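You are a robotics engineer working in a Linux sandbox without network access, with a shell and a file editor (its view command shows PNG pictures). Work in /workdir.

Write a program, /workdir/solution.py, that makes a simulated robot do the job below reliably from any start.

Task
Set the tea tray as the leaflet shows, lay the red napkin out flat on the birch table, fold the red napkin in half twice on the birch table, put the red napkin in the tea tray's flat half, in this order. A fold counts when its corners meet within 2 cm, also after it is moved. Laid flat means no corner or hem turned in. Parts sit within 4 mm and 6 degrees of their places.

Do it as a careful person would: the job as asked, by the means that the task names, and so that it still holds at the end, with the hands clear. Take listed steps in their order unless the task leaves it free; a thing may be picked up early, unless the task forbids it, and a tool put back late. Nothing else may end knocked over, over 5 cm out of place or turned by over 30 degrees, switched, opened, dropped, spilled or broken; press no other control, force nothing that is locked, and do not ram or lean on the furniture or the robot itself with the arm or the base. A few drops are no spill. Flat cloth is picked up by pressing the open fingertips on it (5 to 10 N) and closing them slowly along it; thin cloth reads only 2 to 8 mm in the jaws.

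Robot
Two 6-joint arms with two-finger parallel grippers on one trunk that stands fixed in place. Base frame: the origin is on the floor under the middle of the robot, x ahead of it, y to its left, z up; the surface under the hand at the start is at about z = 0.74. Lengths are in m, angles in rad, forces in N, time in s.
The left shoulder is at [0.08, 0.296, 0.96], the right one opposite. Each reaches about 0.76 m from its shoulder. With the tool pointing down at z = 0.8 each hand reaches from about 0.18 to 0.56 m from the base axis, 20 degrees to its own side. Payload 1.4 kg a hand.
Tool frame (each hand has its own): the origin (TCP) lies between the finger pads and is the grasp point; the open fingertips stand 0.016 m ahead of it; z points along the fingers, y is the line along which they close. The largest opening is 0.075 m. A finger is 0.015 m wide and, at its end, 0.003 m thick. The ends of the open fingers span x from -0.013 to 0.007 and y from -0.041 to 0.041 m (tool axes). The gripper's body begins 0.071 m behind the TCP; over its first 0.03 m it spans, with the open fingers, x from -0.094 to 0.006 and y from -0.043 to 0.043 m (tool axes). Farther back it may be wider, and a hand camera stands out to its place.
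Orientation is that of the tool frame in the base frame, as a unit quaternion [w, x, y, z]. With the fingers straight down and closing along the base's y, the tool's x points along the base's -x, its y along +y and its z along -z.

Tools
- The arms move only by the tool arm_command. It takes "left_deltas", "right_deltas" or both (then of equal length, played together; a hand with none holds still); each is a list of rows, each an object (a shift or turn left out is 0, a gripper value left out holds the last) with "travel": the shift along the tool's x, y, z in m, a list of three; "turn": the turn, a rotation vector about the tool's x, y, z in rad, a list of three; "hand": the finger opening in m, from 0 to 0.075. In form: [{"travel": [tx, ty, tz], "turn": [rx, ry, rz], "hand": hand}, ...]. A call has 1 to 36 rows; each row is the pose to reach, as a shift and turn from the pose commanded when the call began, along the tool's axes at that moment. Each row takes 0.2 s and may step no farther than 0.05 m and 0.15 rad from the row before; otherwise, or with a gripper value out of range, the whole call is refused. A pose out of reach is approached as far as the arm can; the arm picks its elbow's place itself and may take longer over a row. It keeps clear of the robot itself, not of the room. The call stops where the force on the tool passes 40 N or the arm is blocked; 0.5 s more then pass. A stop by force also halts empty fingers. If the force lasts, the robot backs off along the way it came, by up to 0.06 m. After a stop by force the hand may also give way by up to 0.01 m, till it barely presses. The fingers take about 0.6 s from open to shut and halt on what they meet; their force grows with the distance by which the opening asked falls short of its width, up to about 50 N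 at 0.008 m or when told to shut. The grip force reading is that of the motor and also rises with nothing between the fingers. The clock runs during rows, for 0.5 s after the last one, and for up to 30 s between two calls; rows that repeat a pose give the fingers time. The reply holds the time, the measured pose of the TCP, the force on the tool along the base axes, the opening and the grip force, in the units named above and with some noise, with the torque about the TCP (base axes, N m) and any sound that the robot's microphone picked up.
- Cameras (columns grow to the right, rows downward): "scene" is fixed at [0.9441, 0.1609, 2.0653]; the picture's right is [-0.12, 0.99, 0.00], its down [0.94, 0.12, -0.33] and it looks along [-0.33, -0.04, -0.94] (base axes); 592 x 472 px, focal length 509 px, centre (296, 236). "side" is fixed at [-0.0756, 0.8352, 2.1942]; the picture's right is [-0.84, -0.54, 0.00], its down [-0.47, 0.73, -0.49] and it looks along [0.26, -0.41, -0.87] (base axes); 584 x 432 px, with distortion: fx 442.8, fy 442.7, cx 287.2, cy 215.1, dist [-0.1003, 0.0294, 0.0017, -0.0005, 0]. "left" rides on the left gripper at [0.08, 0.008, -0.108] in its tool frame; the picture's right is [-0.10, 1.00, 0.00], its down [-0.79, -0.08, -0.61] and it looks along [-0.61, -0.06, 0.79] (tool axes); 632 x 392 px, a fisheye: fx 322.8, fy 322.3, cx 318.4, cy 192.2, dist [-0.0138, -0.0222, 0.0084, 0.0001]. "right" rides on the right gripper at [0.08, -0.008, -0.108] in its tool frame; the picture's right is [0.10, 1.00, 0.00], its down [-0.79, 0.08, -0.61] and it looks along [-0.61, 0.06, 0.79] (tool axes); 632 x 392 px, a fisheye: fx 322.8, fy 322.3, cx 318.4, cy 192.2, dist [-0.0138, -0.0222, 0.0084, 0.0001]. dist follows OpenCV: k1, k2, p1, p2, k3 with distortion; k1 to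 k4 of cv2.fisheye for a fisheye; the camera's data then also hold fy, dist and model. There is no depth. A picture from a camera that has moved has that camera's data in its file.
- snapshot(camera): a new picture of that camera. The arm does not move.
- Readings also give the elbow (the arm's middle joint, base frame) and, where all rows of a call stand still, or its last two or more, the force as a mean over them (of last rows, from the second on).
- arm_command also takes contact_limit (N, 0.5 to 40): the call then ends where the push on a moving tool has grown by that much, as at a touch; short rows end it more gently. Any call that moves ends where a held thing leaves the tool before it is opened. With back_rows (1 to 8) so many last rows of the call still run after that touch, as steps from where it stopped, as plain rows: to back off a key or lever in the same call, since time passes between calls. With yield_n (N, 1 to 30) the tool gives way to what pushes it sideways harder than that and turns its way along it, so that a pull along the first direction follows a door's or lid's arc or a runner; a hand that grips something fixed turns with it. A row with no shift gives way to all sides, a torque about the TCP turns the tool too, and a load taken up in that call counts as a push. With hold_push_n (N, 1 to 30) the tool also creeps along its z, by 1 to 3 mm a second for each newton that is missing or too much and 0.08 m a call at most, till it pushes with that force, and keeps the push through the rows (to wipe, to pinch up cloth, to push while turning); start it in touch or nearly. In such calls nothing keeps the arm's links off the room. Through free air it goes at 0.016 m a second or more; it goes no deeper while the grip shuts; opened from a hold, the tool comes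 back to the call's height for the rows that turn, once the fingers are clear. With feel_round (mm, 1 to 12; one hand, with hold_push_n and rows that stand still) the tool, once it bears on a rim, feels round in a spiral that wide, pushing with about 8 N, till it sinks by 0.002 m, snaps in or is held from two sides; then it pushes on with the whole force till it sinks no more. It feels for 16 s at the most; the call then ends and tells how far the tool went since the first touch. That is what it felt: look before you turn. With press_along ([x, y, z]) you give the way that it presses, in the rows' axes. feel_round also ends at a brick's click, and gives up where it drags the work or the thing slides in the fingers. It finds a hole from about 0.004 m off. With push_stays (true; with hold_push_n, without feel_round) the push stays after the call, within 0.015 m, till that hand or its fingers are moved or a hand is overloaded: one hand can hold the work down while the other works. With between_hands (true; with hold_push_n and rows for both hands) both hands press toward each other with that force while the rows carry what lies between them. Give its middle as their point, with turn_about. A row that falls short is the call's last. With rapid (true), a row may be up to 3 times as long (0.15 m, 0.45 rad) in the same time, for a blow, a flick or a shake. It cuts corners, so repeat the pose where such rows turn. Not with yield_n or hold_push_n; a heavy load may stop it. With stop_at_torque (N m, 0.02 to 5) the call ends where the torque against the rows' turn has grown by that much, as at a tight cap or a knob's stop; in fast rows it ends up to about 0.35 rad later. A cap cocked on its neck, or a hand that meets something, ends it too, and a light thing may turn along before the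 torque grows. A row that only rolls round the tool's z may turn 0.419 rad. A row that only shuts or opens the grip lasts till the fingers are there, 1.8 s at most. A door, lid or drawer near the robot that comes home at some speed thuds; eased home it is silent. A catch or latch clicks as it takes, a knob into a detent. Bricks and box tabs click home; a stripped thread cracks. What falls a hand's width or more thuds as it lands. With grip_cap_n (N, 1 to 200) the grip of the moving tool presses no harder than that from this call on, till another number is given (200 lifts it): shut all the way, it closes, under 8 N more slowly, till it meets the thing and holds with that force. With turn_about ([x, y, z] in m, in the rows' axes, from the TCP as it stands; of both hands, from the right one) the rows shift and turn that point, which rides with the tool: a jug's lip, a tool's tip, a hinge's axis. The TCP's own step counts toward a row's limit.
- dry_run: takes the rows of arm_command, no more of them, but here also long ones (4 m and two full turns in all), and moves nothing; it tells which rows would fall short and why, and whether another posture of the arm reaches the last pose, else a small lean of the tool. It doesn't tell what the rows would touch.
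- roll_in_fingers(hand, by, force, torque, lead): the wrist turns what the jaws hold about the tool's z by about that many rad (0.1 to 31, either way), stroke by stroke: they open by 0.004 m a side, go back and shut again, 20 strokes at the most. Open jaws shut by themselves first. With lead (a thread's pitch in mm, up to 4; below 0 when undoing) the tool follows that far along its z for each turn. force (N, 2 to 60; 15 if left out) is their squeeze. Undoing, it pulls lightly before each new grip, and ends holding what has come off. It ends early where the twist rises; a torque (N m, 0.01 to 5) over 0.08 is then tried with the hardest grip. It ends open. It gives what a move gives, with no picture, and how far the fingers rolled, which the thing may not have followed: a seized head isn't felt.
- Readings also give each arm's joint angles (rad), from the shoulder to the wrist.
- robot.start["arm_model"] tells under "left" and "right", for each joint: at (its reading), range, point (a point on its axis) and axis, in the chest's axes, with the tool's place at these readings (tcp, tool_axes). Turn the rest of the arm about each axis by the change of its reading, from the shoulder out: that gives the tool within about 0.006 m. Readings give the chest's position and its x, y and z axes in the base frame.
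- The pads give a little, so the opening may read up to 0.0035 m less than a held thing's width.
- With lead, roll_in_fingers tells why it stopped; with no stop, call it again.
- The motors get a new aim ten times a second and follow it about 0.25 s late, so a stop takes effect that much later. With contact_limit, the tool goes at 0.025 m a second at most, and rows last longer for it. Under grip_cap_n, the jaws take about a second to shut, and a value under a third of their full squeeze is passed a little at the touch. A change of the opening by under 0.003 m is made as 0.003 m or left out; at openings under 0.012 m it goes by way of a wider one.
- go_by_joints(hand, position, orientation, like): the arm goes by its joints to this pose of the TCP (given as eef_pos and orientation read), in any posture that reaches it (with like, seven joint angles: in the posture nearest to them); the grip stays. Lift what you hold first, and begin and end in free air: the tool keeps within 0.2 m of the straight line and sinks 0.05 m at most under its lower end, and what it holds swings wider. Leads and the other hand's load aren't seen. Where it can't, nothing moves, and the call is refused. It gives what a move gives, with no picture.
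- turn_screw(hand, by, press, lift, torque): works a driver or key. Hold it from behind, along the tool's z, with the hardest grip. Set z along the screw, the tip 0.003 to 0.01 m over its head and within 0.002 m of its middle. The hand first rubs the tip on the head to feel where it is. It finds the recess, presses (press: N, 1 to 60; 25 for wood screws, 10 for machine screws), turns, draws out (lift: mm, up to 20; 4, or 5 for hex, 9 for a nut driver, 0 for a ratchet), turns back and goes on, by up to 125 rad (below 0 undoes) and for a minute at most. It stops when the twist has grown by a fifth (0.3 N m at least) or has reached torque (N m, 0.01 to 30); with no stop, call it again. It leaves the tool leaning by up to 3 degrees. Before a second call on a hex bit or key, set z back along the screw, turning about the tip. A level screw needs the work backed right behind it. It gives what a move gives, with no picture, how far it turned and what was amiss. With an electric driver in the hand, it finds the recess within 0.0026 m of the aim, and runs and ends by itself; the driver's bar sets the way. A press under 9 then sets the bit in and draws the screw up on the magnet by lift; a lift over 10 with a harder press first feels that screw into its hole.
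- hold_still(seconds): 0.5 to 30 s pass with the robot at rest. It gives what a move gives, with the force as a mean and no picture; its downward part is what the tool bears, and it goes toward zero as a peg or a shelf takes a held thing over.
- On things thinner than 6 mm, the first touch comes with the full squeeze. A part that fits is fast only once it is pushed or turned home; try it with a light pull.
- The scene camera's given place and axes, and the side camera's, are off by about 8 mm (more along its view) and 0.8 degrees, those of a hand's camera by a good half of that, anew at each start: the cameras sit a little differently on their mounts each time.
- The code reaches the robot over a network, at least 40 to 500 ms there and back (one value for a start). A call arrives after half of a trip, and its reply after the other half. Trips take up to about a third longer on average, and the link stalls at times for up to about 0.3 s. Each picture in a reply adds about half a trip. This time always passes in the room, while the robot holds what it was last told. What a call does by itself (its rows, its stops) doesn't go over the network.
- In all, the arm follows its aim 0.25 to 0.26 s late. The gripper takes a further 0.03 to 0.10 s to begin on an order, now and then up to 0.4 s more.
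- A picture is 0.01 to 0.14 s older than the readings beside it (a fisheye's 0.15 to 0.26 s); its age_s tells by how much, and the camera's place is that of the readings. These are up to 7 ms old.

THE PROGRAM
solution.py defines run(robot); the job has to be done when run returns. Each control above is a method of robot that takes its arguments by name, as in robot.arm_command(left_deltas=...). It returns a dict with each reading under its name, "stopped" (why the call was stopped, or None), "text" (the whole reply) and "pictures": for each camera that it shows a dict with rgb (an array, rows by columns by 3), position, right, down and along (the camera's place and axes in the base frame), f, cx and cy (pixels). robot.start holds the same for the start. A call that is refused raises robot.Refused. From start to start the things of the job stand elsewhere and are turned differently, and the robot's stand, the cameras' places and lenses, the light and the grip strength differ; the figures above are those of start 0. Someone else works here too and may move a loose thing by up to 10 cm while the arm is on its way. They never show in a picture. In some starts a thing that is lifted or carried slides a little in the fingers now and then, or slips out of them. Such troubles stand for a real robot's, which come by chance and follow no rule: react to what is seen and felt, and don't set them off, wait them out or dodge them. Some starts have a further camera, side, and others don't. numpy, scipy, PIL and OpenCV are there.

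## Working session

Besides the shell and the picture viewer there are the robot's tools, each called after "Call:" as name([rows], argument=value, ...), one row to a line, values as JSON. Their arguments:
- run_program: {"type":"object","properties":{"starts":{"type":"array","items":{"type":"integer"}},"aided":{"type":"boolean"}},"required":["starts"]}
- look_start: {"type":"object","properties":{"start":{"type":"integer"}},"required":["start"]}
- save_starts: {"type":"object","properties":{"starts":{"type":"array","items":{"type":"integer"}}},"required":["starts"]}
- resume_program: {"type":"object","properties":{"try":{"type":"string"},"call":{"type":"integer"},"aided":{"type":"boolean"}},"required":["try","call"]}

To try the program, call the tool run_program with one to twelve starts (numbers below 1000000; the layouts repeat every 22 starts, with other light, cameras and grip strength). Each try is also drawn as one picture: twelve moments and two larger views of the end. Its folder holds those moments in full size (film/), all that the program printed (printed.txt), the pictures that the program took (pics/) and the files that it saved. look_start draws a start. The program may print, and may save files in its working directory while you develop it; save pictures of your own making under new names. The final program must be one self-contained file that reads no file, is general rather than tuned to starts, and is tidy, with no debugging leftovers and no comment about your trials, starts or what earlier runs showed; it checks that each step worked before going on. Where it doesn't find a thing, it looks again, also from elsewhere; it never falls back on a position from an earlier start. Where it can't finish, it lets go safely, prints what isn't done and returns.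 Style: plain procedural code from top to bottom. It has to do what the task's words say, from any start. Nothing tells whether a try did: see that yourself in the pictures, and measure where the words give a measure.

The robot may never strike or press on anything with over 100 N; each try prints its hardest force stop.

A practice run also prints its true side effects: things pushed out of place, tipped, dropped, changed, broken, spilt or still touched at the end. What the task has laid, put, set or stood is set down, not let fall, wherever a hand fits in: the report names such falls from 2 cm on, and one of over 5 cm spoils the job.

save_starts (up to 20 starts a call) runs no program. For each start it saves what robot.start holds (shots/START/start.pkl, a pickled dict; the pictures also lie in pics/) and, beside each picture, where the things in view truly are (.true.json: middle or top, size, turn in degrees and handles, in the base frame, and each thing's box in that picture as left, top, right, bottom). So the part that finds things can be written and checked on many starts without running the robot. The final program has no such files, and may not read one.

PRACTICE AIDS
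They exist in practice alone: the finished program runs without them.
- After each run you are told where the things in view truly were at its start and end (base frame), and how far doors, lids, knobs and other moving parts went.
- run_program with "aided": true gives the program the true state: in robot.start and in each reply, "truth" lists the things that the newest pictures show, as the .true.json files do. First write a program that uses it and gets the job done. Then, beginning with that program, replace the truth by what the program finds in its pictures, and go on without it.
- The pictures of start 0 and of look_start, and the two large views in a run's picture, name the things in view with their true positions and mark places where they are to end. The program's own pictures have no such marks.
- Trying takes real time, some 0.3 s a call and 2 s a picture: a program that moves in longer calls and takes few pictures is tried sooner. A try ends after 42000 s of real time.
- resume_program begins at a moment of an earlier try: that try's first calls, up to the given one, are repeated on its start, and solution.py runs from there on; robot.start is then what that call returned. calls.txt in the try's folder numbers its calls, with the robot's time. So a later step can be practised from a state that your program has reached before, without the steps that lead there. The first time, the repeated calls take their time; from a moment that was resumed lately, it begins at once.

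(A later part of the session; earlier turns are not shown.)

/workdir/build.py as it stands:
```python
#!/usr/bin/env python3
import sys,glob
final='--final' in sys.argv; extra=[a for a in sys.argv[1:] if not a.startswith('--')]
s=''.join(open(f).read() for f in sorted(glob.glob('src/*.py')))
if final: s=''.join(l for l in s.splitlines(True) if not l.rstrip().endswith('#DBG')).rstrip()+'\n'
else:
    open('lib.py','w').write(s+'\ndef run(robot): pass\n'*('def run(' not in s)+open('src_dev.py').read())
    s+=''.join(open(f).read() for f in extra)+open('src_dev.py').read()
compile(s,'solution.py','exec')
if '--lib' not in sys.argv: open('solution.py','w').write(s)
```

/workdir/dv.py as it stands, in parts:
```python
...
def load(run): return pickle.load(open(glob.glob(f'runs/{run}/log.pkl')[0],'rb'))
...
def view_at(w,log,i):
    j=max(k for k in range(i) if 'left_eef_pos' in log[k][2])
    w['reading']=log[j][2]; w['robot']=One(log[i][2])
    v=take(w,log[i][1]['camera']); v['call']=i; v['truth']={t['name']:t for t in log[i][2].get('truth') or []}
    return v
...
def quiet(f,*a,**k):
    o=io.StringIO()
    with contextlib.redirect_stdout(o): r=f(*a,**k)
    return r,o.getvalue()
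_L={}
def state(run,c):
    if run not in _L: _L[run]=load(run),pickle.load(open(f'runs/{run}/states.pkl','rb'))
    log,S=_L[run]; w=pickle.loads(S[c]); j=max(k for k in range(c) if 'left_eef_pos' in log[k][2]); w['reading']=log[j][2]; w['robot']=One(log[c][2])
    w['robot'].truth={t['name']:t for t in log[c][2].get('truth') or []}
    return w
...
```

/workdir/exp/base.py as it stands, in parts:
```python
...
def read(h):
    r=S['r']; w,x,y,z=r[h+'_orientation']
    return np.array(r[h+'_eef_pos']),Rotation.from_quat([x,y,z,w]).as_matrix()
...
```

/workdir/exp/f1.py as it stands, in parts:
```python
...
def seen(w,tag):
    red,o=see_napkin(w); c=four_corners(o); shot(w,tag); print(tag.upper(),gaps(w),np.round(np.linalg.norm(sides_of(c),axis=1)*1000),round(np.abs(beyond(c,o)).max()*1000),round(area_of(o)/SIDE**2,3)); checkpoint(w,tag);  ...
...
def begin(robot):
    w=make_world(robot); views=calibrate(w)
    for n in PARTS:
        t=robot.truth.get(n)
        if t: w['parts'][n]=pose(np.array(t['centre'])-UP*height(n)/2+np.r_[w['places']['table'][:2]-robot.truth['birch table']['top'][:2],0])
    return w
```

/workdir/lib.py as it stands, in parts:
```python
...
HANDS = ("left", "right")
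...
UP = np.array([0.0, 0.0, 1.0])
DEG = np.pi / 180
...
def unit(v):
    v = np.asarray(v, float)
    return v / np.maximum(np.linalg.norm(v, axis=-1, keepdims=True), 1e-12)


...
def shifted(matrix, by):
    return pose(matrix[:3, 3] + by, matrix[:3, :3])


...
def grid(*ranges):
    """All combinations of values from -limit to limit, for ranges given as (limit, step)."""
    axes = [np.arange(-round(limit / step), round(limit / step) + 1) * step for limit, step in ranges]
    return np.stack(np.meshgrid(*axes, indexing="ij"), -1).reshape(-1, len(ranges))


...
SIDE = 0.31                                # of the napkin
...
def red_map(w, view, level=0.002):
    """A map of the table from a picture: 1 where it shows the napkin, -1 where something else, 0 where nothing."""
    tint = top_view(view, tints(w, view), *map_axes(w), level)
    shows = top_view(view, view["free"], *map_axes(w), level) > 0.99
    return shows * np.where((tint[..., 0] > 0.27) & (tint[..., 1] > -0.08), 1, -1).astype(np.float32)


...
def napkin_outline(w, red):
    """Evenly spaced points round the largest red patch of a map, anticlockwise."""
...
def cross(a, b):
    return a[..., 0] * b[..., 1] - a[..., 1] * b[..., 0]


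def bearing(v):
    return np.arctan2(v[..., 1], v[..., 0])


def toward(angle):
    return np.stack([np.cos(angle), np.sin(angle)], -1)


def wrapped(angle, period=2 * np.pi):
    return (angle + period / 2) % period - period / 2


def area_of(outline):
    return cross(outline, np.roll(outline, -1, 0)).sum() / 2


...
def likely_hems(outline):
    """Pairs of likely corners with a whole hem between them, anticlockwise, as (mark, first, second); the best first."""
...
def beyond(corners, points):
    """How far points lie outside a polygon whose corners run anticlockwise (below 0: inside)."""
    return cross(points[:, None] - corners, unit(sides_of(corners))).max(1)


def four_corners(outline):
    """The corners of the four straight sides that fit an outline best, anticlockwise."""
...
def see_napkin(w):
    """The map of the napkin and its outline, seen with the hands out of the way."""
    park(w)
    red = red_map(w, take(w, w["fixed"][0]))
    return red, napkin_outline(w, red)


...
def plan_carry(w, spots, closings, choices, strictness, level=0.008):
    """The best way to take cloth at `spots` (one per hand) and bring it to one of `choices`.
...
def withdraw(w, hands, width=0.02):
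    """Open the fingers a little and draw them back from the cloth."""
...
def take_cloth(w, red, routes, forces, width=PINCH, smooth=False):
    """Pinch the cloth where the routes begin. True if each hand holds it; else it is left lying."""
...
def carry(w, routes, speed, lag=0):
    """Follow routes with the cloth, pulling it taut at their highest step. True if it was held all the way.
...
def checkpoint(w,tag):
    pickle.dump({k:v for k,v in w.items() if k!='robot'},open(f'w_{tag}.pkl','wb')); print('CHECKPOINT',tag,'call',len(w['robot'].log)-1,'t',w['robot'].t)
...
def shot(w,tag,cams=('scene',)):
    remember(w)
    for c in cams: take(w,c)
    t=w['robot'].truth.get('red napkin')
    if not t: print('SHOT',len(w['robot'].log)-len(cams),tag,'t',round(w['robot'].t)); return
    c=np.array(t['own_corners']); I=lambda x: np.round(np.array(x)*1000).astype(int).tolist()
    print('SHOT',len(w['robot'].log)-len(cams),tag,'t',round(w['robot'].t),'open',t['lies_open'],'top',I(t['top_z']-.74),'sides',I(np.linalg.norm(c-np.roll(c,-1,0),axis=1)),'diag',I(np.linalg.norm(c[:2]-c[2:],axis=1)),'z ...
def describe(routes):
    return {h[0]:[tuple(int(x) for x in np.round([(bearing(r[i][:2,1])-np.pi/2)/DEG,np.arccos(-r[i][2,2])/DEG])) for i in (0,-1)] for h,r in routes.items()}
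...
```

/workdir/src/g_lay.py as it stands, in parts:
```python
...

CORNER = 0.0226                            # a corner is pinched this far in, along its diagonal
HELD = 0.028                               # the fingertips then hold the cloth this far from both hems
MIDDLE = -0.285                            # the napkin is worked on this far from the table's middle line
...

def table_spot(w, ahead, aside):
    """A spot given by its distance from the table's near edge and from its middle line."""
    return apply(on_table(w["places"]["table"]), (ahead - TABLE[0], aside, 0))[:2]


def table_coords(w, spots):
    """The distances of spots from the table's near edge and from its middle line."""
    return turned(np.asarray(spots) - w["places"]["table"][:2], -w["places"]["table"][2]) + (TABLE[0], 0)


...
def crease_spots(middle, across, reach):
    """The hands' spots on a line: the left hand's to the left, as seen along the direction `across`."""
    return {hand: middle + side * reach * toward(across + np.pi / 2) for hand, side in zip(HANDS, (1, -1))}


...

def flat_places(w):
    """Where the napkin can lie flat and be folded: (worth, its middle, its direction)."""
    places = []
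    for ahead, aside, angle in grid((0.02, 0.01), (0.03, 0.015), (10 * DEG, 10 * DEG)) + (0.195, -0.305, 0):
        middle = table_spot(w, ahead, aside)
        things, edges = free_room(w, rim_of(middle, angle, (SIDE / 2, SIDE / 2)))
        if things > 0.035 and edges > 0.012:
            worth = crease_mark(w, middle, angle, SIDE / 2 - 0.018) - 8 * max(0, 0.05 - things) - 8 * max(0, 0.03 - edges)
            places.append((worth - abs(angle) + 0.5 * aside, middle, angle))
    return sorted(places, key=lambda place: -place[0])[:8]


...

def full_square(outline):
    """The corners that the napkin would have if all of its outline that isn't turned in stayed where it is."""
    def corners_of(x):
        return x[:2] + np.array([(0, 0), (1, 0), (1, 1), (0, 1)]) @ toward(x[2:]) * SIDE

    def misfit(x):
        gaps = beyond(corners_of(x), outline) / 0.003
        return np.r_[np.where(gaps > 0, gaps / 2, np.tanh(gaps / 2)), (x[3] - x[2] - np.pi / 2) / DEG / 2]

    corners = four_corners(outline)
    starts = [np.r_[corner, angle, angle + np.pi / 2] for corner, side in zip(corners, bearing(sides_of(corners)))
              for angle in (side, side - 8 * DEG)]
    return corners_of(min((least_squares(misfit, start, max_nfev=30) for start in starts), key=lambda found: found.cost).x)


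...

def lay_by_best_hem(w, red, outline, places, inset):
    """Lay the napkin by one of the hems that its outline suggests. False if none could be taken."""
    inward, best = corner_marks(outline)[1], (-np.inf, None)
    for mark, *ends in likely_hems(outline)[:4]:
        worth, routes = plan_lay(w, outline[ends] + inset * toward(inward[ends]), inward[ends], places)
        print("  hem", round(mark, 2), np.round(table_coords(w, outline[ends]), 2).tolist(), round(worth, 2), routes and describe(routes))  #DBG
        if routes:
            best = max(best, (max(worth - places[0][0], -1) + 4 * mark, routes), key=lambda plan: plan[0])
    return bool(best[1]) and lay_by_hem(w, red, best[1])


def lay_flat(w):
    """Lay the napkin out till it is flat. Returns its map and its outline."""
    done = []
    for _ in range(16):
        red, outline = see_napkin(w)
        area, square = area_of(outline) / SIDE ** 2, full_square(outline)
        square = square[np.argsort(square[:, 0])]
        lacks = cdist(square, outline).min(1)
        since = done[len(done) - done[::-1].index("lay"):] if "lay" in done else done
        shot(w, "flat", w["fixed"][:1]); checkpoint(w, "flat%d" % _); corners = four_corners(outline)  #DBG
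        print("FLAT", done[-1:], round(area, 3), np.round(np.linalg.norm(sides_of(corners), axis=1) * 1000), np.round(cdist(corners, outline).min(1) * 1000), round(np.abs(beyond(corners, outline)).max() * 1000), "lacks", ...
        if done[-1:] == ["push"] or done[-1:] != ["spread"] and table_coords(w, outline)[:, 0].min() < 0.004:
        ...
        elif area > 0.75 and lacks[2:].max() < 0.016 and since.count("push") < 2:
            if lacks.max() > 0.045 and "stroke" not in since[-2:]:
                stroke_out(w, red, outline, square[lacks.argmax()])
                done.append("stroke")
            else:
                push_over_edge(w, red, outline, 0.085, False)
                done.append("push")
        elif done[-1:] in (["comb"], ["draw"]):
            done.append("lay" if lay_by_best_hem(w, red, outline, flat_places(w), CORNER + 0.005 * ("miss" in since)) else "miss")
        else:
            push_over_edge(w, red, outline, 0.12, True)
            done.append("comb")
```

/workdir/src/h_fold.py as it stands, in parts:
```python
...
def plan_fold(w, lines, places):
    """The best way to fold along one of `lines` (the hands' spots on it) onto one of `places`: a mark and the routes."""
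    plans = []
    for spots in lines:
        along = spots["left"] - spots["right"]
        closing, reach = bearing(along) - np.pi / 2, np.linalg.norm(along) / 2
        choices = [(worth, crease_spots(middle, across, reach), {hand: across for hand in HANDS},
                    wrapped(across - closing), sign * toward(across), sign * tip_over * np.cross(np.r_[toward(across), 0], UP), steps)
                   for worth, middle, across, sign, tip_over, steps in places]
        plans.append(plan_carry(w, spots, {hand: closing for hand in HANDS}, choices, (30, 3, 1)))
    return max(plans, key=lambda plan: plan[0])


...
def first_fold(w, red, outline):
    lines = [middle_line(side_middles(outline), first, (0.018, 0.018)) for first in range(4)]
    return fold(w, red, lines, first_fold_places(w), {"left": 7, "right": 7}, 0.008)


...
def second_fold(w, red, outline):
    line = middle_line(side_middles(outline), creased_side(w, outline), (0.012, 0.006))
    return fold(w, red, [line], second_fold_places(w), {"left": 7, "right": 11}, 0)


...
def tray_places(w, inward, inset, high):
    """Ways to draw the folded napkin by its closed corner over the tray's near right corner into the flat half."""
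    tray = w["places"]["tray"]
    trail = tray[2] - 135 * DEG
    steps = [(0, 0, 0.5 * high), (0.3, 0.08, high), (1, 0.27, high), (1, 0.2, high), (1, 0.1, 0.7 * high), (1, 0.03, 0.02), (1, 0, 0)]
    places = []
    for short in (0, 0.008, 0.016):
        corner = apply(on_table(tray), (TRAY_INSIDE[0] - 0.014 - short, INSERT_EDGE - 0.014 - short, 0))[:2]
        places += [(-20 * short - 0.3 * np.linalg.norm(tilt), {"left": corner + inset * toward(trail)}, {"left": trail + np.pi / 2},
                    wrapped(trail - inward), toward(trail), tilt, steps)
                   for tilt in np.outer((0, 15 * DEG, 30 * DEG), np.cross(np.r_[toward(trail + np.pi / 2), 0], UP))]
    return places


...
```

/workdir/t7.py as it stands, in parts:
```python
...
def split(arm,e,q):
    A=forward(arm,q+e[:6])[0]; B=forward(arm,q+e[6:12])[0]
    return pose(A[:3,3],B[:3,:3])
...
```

```bash
cd /workdir && python3 - <<'E'
p='src/g_lay.py'; s=open(p).read()
a=s.index('CORNER = '); b=s.index('def table_spot')
s=s[:a]+'''MIDDLE = -0.295                            # the napkin is worked on this far from the table's middle line
LAYING = [(0.1, 0, 0.05), (0.4, 0.1, 0.16), (0.7, 0.2, 0.23), (1, 0.31, 0.255), (1, 0.23, 0.18), (1, 0.15, 0.1),
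          (1, 0.075, 0.035), (1, 0, 0)]


'''+s[b:]
a=s.index('def flat_places'); b=s.index('def full_square')
s=s[:a]+'''def tipped(trail, angle):
    """The rotation vector that tilts fingers which point down toward a direction."""
    return angle * np.cross(np.r_[toward(trail), 0], UP)


def plan_lay(w, spots, closings):
    """The best way to hang the napkin up by spots on two opposite hems, whichever hand takes which, and to draw it over
    the table till the part above the hands is past the near edge: a mark and the routes."""
    plans, ahead = [], w["places"]["table"][2]
    for hands in (HANDS, HANDS[::-1]):
        taken = dict(zip(hands, spots))
        turn = wrapped(ahead - bearing(taken["left"] - taken["right"]) + np.pi / 2)
        choices = [(-0.3 * (hands != HANDS) - 3 * abs(aside) - 0.3 * abs(tip_over),
                    crease_spots(table_spot(w, -0.012, MIDDLE + aside), ahead, SIDE / 2 - 0.015),
                    {hand: ahead for hand in HANDS}, turn, toward(ahead), tipped(ahead, tip_over), LAYING)
                   for aside, tip_over in grid((0.02, 0.02), (30 * DEG, 15 * DEG))]
        plans.append(plan_carry(w, taken, dict(zip(hands, closings)), choices, (4, 1, 1), 0.032))
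    return max(plans, key=lambda plan: plan[0])


def lay_by_hem(w, red, routes):
    """Hang the napkin up and draw it down onto the table. False if it couldn't be taken."""
    if not take_cloth(w, red, routes, {hand: 7 for hand in routes}):
        return False
    along = unit(routes["left"][-1][:3, 3] - routes["right"][-1][:3, 3])
    slack = {hand: route[:1] + [shifted(step, -0.02 * side * along) for step in route[1:]]
             for (hand, route), side in zip(sorted(routes.items()), (1, -1))}
    carry(w, slack, 0.15, 0.014)
    shot(w, "laid", HANDS)  #DBG
    withdraw(w, HANDS, 0.03)
    return True


'''+s[b:]
a=s.index('def lay_by_best_hem'); b=s.index('def lay_flat')
s=s[:a]+'''def lay_by_best_hem(w, red, outline, inset):
    """Lay the napkin by one of the hems that its outline suggests. False if none could be taken.

    The fingers take the hems on either side of it, clear of the corners, whose tips would stay bent.
    """
    best = (-np.inf, None)
    for mark, first, second in likely_hems(outline)[:4]:
        stretches = outline[(np.array([[first], [second]]) + np.outer((-1, 1), np.arange(12, 39))) % len(outline)]
        closings = bearing(stretches[:, -1] - stretches[:, 0])
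        worth, routes = plan_lay(w, stretches.mean(1) + inset * toward(closings + (-np.pi / 2, np.pi / 2)), closings)
        print("  hem", round(mark, 2), np.round(table_coords(w, outline[[first, second]]), 2).tolist(), round(worth, 2), routes and describe(routes))  #DBG
        if routes:
            best = max(best, (max(worth, -1) + 4 * mark, routes), key=lambda plan: plan[0])
    return bool(best[1]) and lay_by_hem(w, red, best[1])


def shake_out(w, red, spot):
    """Lift the napkin by its top layer at a spot, so that its folds fall open, and draw it down again."""
    trails = w["places"]["table"][2] + np.array([-45, 45]) * DEG
    choices = [(0, table_spot(w, 0.09, MIDDLE - 0.15 * np.sin(trail)), trail) for trail in trails]
    steps = [(0.1, 0, 0.05), (0.5, 0.12, 0.2), (1, 0.24, 0.3), (1, 0.12, 0.15), (1, 0, 0)]
    _, routes = max((plan_carry(w, {hand: spot}, {hand: 0}, [(worth, {hand: end}, {hand: 0}, 0, toward(trail), 0 * UP, steps)
                                                             for worth, end, trail in choices], (0, 0.3, 1), 0.015)
                     for hand in HANDS), key=lambda plan: plan[0])
    print("  shake", round(_, 2), routes and describe(routes))  #DBG
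    if routes and take_cloth(w, red, routes, {hand: 6 for hand in routes}):
        carry(w, routes, 0.15)
        withdraw(w, list(routes), 0.03)


'''+s[b:]
s=s.replace('flat_places(w), CORNER + 0.005 * ("miss" in since))','0.015 + 0.006 * ("miss" in since))').replace('for _ in range(16):','for _ in range(20):')
open(p,'w').write(s)
p='src/h_fold.py'; s=open(p).read()
s=s.replace('sign * tip_over * np.cross(np.r_[toward(across), 0], UP), steps)','tipped(across, sign * tip_over), steps)')
s=s.replace('''np.outer((0, 15 * DEG, 30 * DEG), np.cross(np.r_[toward(trail + np.pi / 2), 0], UP))]''','''(tipped(trail + np.pi / 2, angle * DEG) for angle in (0, 15, 30))]''')
s=s.replace('{"left": 7, "right": 7}, 0.008)','{"left": 8, "right": 8}, 0.012)').replace('{"left": 7, "right": 11}, 0)','{"left": 10, "right": 16}, 0)')
open(p,'w').write(s)
E
cat > exp/k4.py <<'E'
def cycle(w):
    r=lay_flat(w); checkpoint(w,'flat'); print('RESULT',bool(r))
    if not r: return False
    for _ in range(3):
        red,o=see_napkin(w)
        if area_of(o)<.9*SIDE**2 or first_fold(w,red,o): break
        print('FAILED fold1')
    for _ in range(3):
        red,o=seen(w,'fold1'); c=four_corners(o)
        if not .45<area_of(o)/SIDE**2<.55 or np.abs(beyond(c,o)).max()>.02: return True
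        if second_fold(w,red,o): break
        print('FAILED fold2')
    seen(w,'fold2'); return True
def run(robot):
    w=begin(robot)
    if cycle(w) and w['robot'].t<900:
        for _ in range(2):
            red,o=see_napkin(w); a=area_of(o); c=four_corners(o); k=np.linalg.norm(c-w['crease'][0],axis=1).argmax()
            shake_out(w,red,c[k]+.06*unit(c[k-2]-c[k]))
            red,o=see_napkin(w); shot(w,'shaken')
            if abs(area_of(o)/a-1)>.03 or np.abs(beyond(four_corners(o),o)).max()>.015: break
        cycle(w)
E
./build.py exp/f1.py exp/k4.py; cat t32.py | head -30; cat > t57.py <<'E'
# lay plans on recorded flatten states
from dv import *
import sys,dv,lib,time
for s in sys.argv[2].split(','):
    run=f'{sys.argv[1]}_start{s}'; log=load(run); L=open(f'runs/{run}/dbg.txt').read().split('\n')
    for i,l in enumerate(L):
        if l.startswith('SHOT') and l.split()[2]=='flat' and L[i+3].startswith('  hem'):
            c=int(l.split()[1]); w=state(run,c); v=view_at(w,log,c); red=red_map(w,v); o=napkin_outline(w,red); t=time.time()
            got=[]; lib.lay_by_hem=lambda w,red,r: got.append(r) or True
            r,txt=quiet(lay_by_best_hem,w,red,o,.015); print(s,w['places']['table'][:2].round(2),r,round(time.time()-t,1),[x.split(']]')[1].split()[0] for x in txt.strip().split('\n') if x],got and describe(got[0]),got and {h[0]:np.round(np.arcsin(r[-1][:2,2])/DEG) for h,r in got[0].items()}); break
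    dv._L.clear()
E
python3 t57.py 049 176,177,179,181,182,184,185,186,188,190,192,195; python3 t57.py 048 161
```

```text
from t23 import *
def ready(s):
    w,T=true_world(s); w['parts']={}
    for n in PARTS: w['parts'][n]=goal_of(w,n)[0]
    for h,sd in (('left',1),('right',-1)): w['commanded'][h]=pose((0.22, sd * 0.46, 1.0), tool(sd * 45 * DEG, 0))
    return w,T
def options(w,h,spot,closing):
    F=np.array([fingertips(spot,closing+np.pi/2+k,l) for k in (0,np.pi) for l in np.arange(-40,50,5)*DEG]); m=pose_marks(w,h,F)
    return [(f,x,l) for f,x,l in zip(F,m,np.tile(np.arange(-40,50,5),2)) if x>.3]
if __name__=='__main__':
  for s in range(22):
    w,T=true_world(s); print(s,np.round(w['places']['table'][:2],2),end='; ')
  print()
  for s in map(int,sys.argv[1:]):
    w,T=ready(s); tb=w['places']['table']; print('layout',s,tb)
    for u in (.10,.14,.18):
      row=[]
      for phi in range(-90,90,15):   # long axis direction
        mid=tb[:2]+(-.4+u,-.28); n=toward(phi*DEG+np.pi/2); best=(-1,0,0)
        for k in (1,-1):
            A,B=options(w,'left',mid+k*.062*n,phi*DEG),options(w,'right',mid-k*.062*n,phi*DEG)
            for a in A:
                for b in B:
                    d=arms_apart(w,{'left':a[0],'right':b[0]})
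                    if d>best[0]: best=(d,a[2],b[2])
        row.append(f'{phi}:{best[0]*1000:.0f}' if best[0]>-1 else f'{phi}:-')
      print(' u',u,' '.join(row))
176 [0.63 0.16] True 0.6 ['0.84', '-inf', '0.4'] {'l': [(-108, 0), (-90, 30)], 'r': [(-88, 0), (-90, 30)]} {'l': array([-30.,   0.]), 'r': array([-30.,   0.])}
177 [0.73 0.12] True 0.2 ['-inf', '0.61', '-inf'] {'l': [(-69, 40), (-90, 40)], 'r': [(59, 0), (-270, 0)]} {'l': array([  0., -40.]), 'r': array([0., 0.])}
181 [0.73 0.11] True 0.1 ['0.99', '-inf', '-inf', '0.55'] {'l': [(-102, 10), (-91, 10)], 'r': [(-86, 0), (-91, 0)]} {'l': array([ -0., -10.]), 'r': array([0., 0.])}
182 [0.73 0.17] True 0.1 ['1.0', '0.48'] {'l': [(-99, 0), (-91, 0)], 'r': [(-92, 0), (-91, 0)]} {'l': array([0., 0.]), 'r': array([0., 0.])}
184 [0.68 0.06] True 0.0 ['0.99', '-inf'] {'l': [(-92, 10), (-91, 10)], 'r': [(-92, 0), (-91, 0)]} {'l': array([ -0., -10.]), 'r': array([0., 0.])}
185 [0.64 0.17] True 0.6 ['0.92', '-inf', '0.27', '0.56'] {'l': [(-100, 0), (-90, 15)], 'r': [(-88, 0), (-90, 15)]} {'l': array([-15.,  -0.]), 'r': array([-15.,  -0.])}
186 [0.64 0.22] True 0.4 ['0.92', '-0.4'] {'l': [(-102, 0), (-90, 15)], 'r': [(-94, 0), (-90, 15)]} {'l': array([-15.,   0.]), 'r': array([-15.,   0.])}
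188 [0.68 0.13] True 0.3 ['0.96', '0.24', '0.3', '0.17'] {'l': [(-111, 10), (-89, 10)], 'r': [(-101, 0), (-89, 0)]} {'l': array([  0., -10.]), 'r': array([0., 0.])}
190 [0.68 0.23] True 0.6 ['0.12', '1.0', '1.0', '0.28'] {'l': [(-17, 20), (-104, 20)], 'r': [(2, 30), (-89, 10)]} {'l': array([ -5., -19.]), 'r': array([  0., -10.])}
192 [0.68 0.18] True 1.2 ['1.0', '-inf', '0.4', '-0.17'] {'l': [(-97, 0), (-90, 0)], 'r': [(-90, 0), (-90, 0)]} {'l': array([0., 0.]), 'r': array([0., 0.])}
195 [0.67 0.22] True 0.2 ['0.94', '1.0', '0.48', '-inf'] {'l': [(-144, 10), (-90, 10)], 'r': [(56, 20), (90, 20)]} {'l': array([ 0., 10.]), 'r': array([ 0., 20.])}
161 [0.78 0.08] True 0.2 ['0.17', '-inf', '-inf', '-inf'] {'l': [(-74, 40), (-89, 40)], 'r': [(-28, 30), (-89, 30)]} {'l': array([  0., -40.]), 'r': array([  0., -30.])}
```

```bash
cd /workdir
grep -c "def shake_out" solution.py
```

```text
1
```

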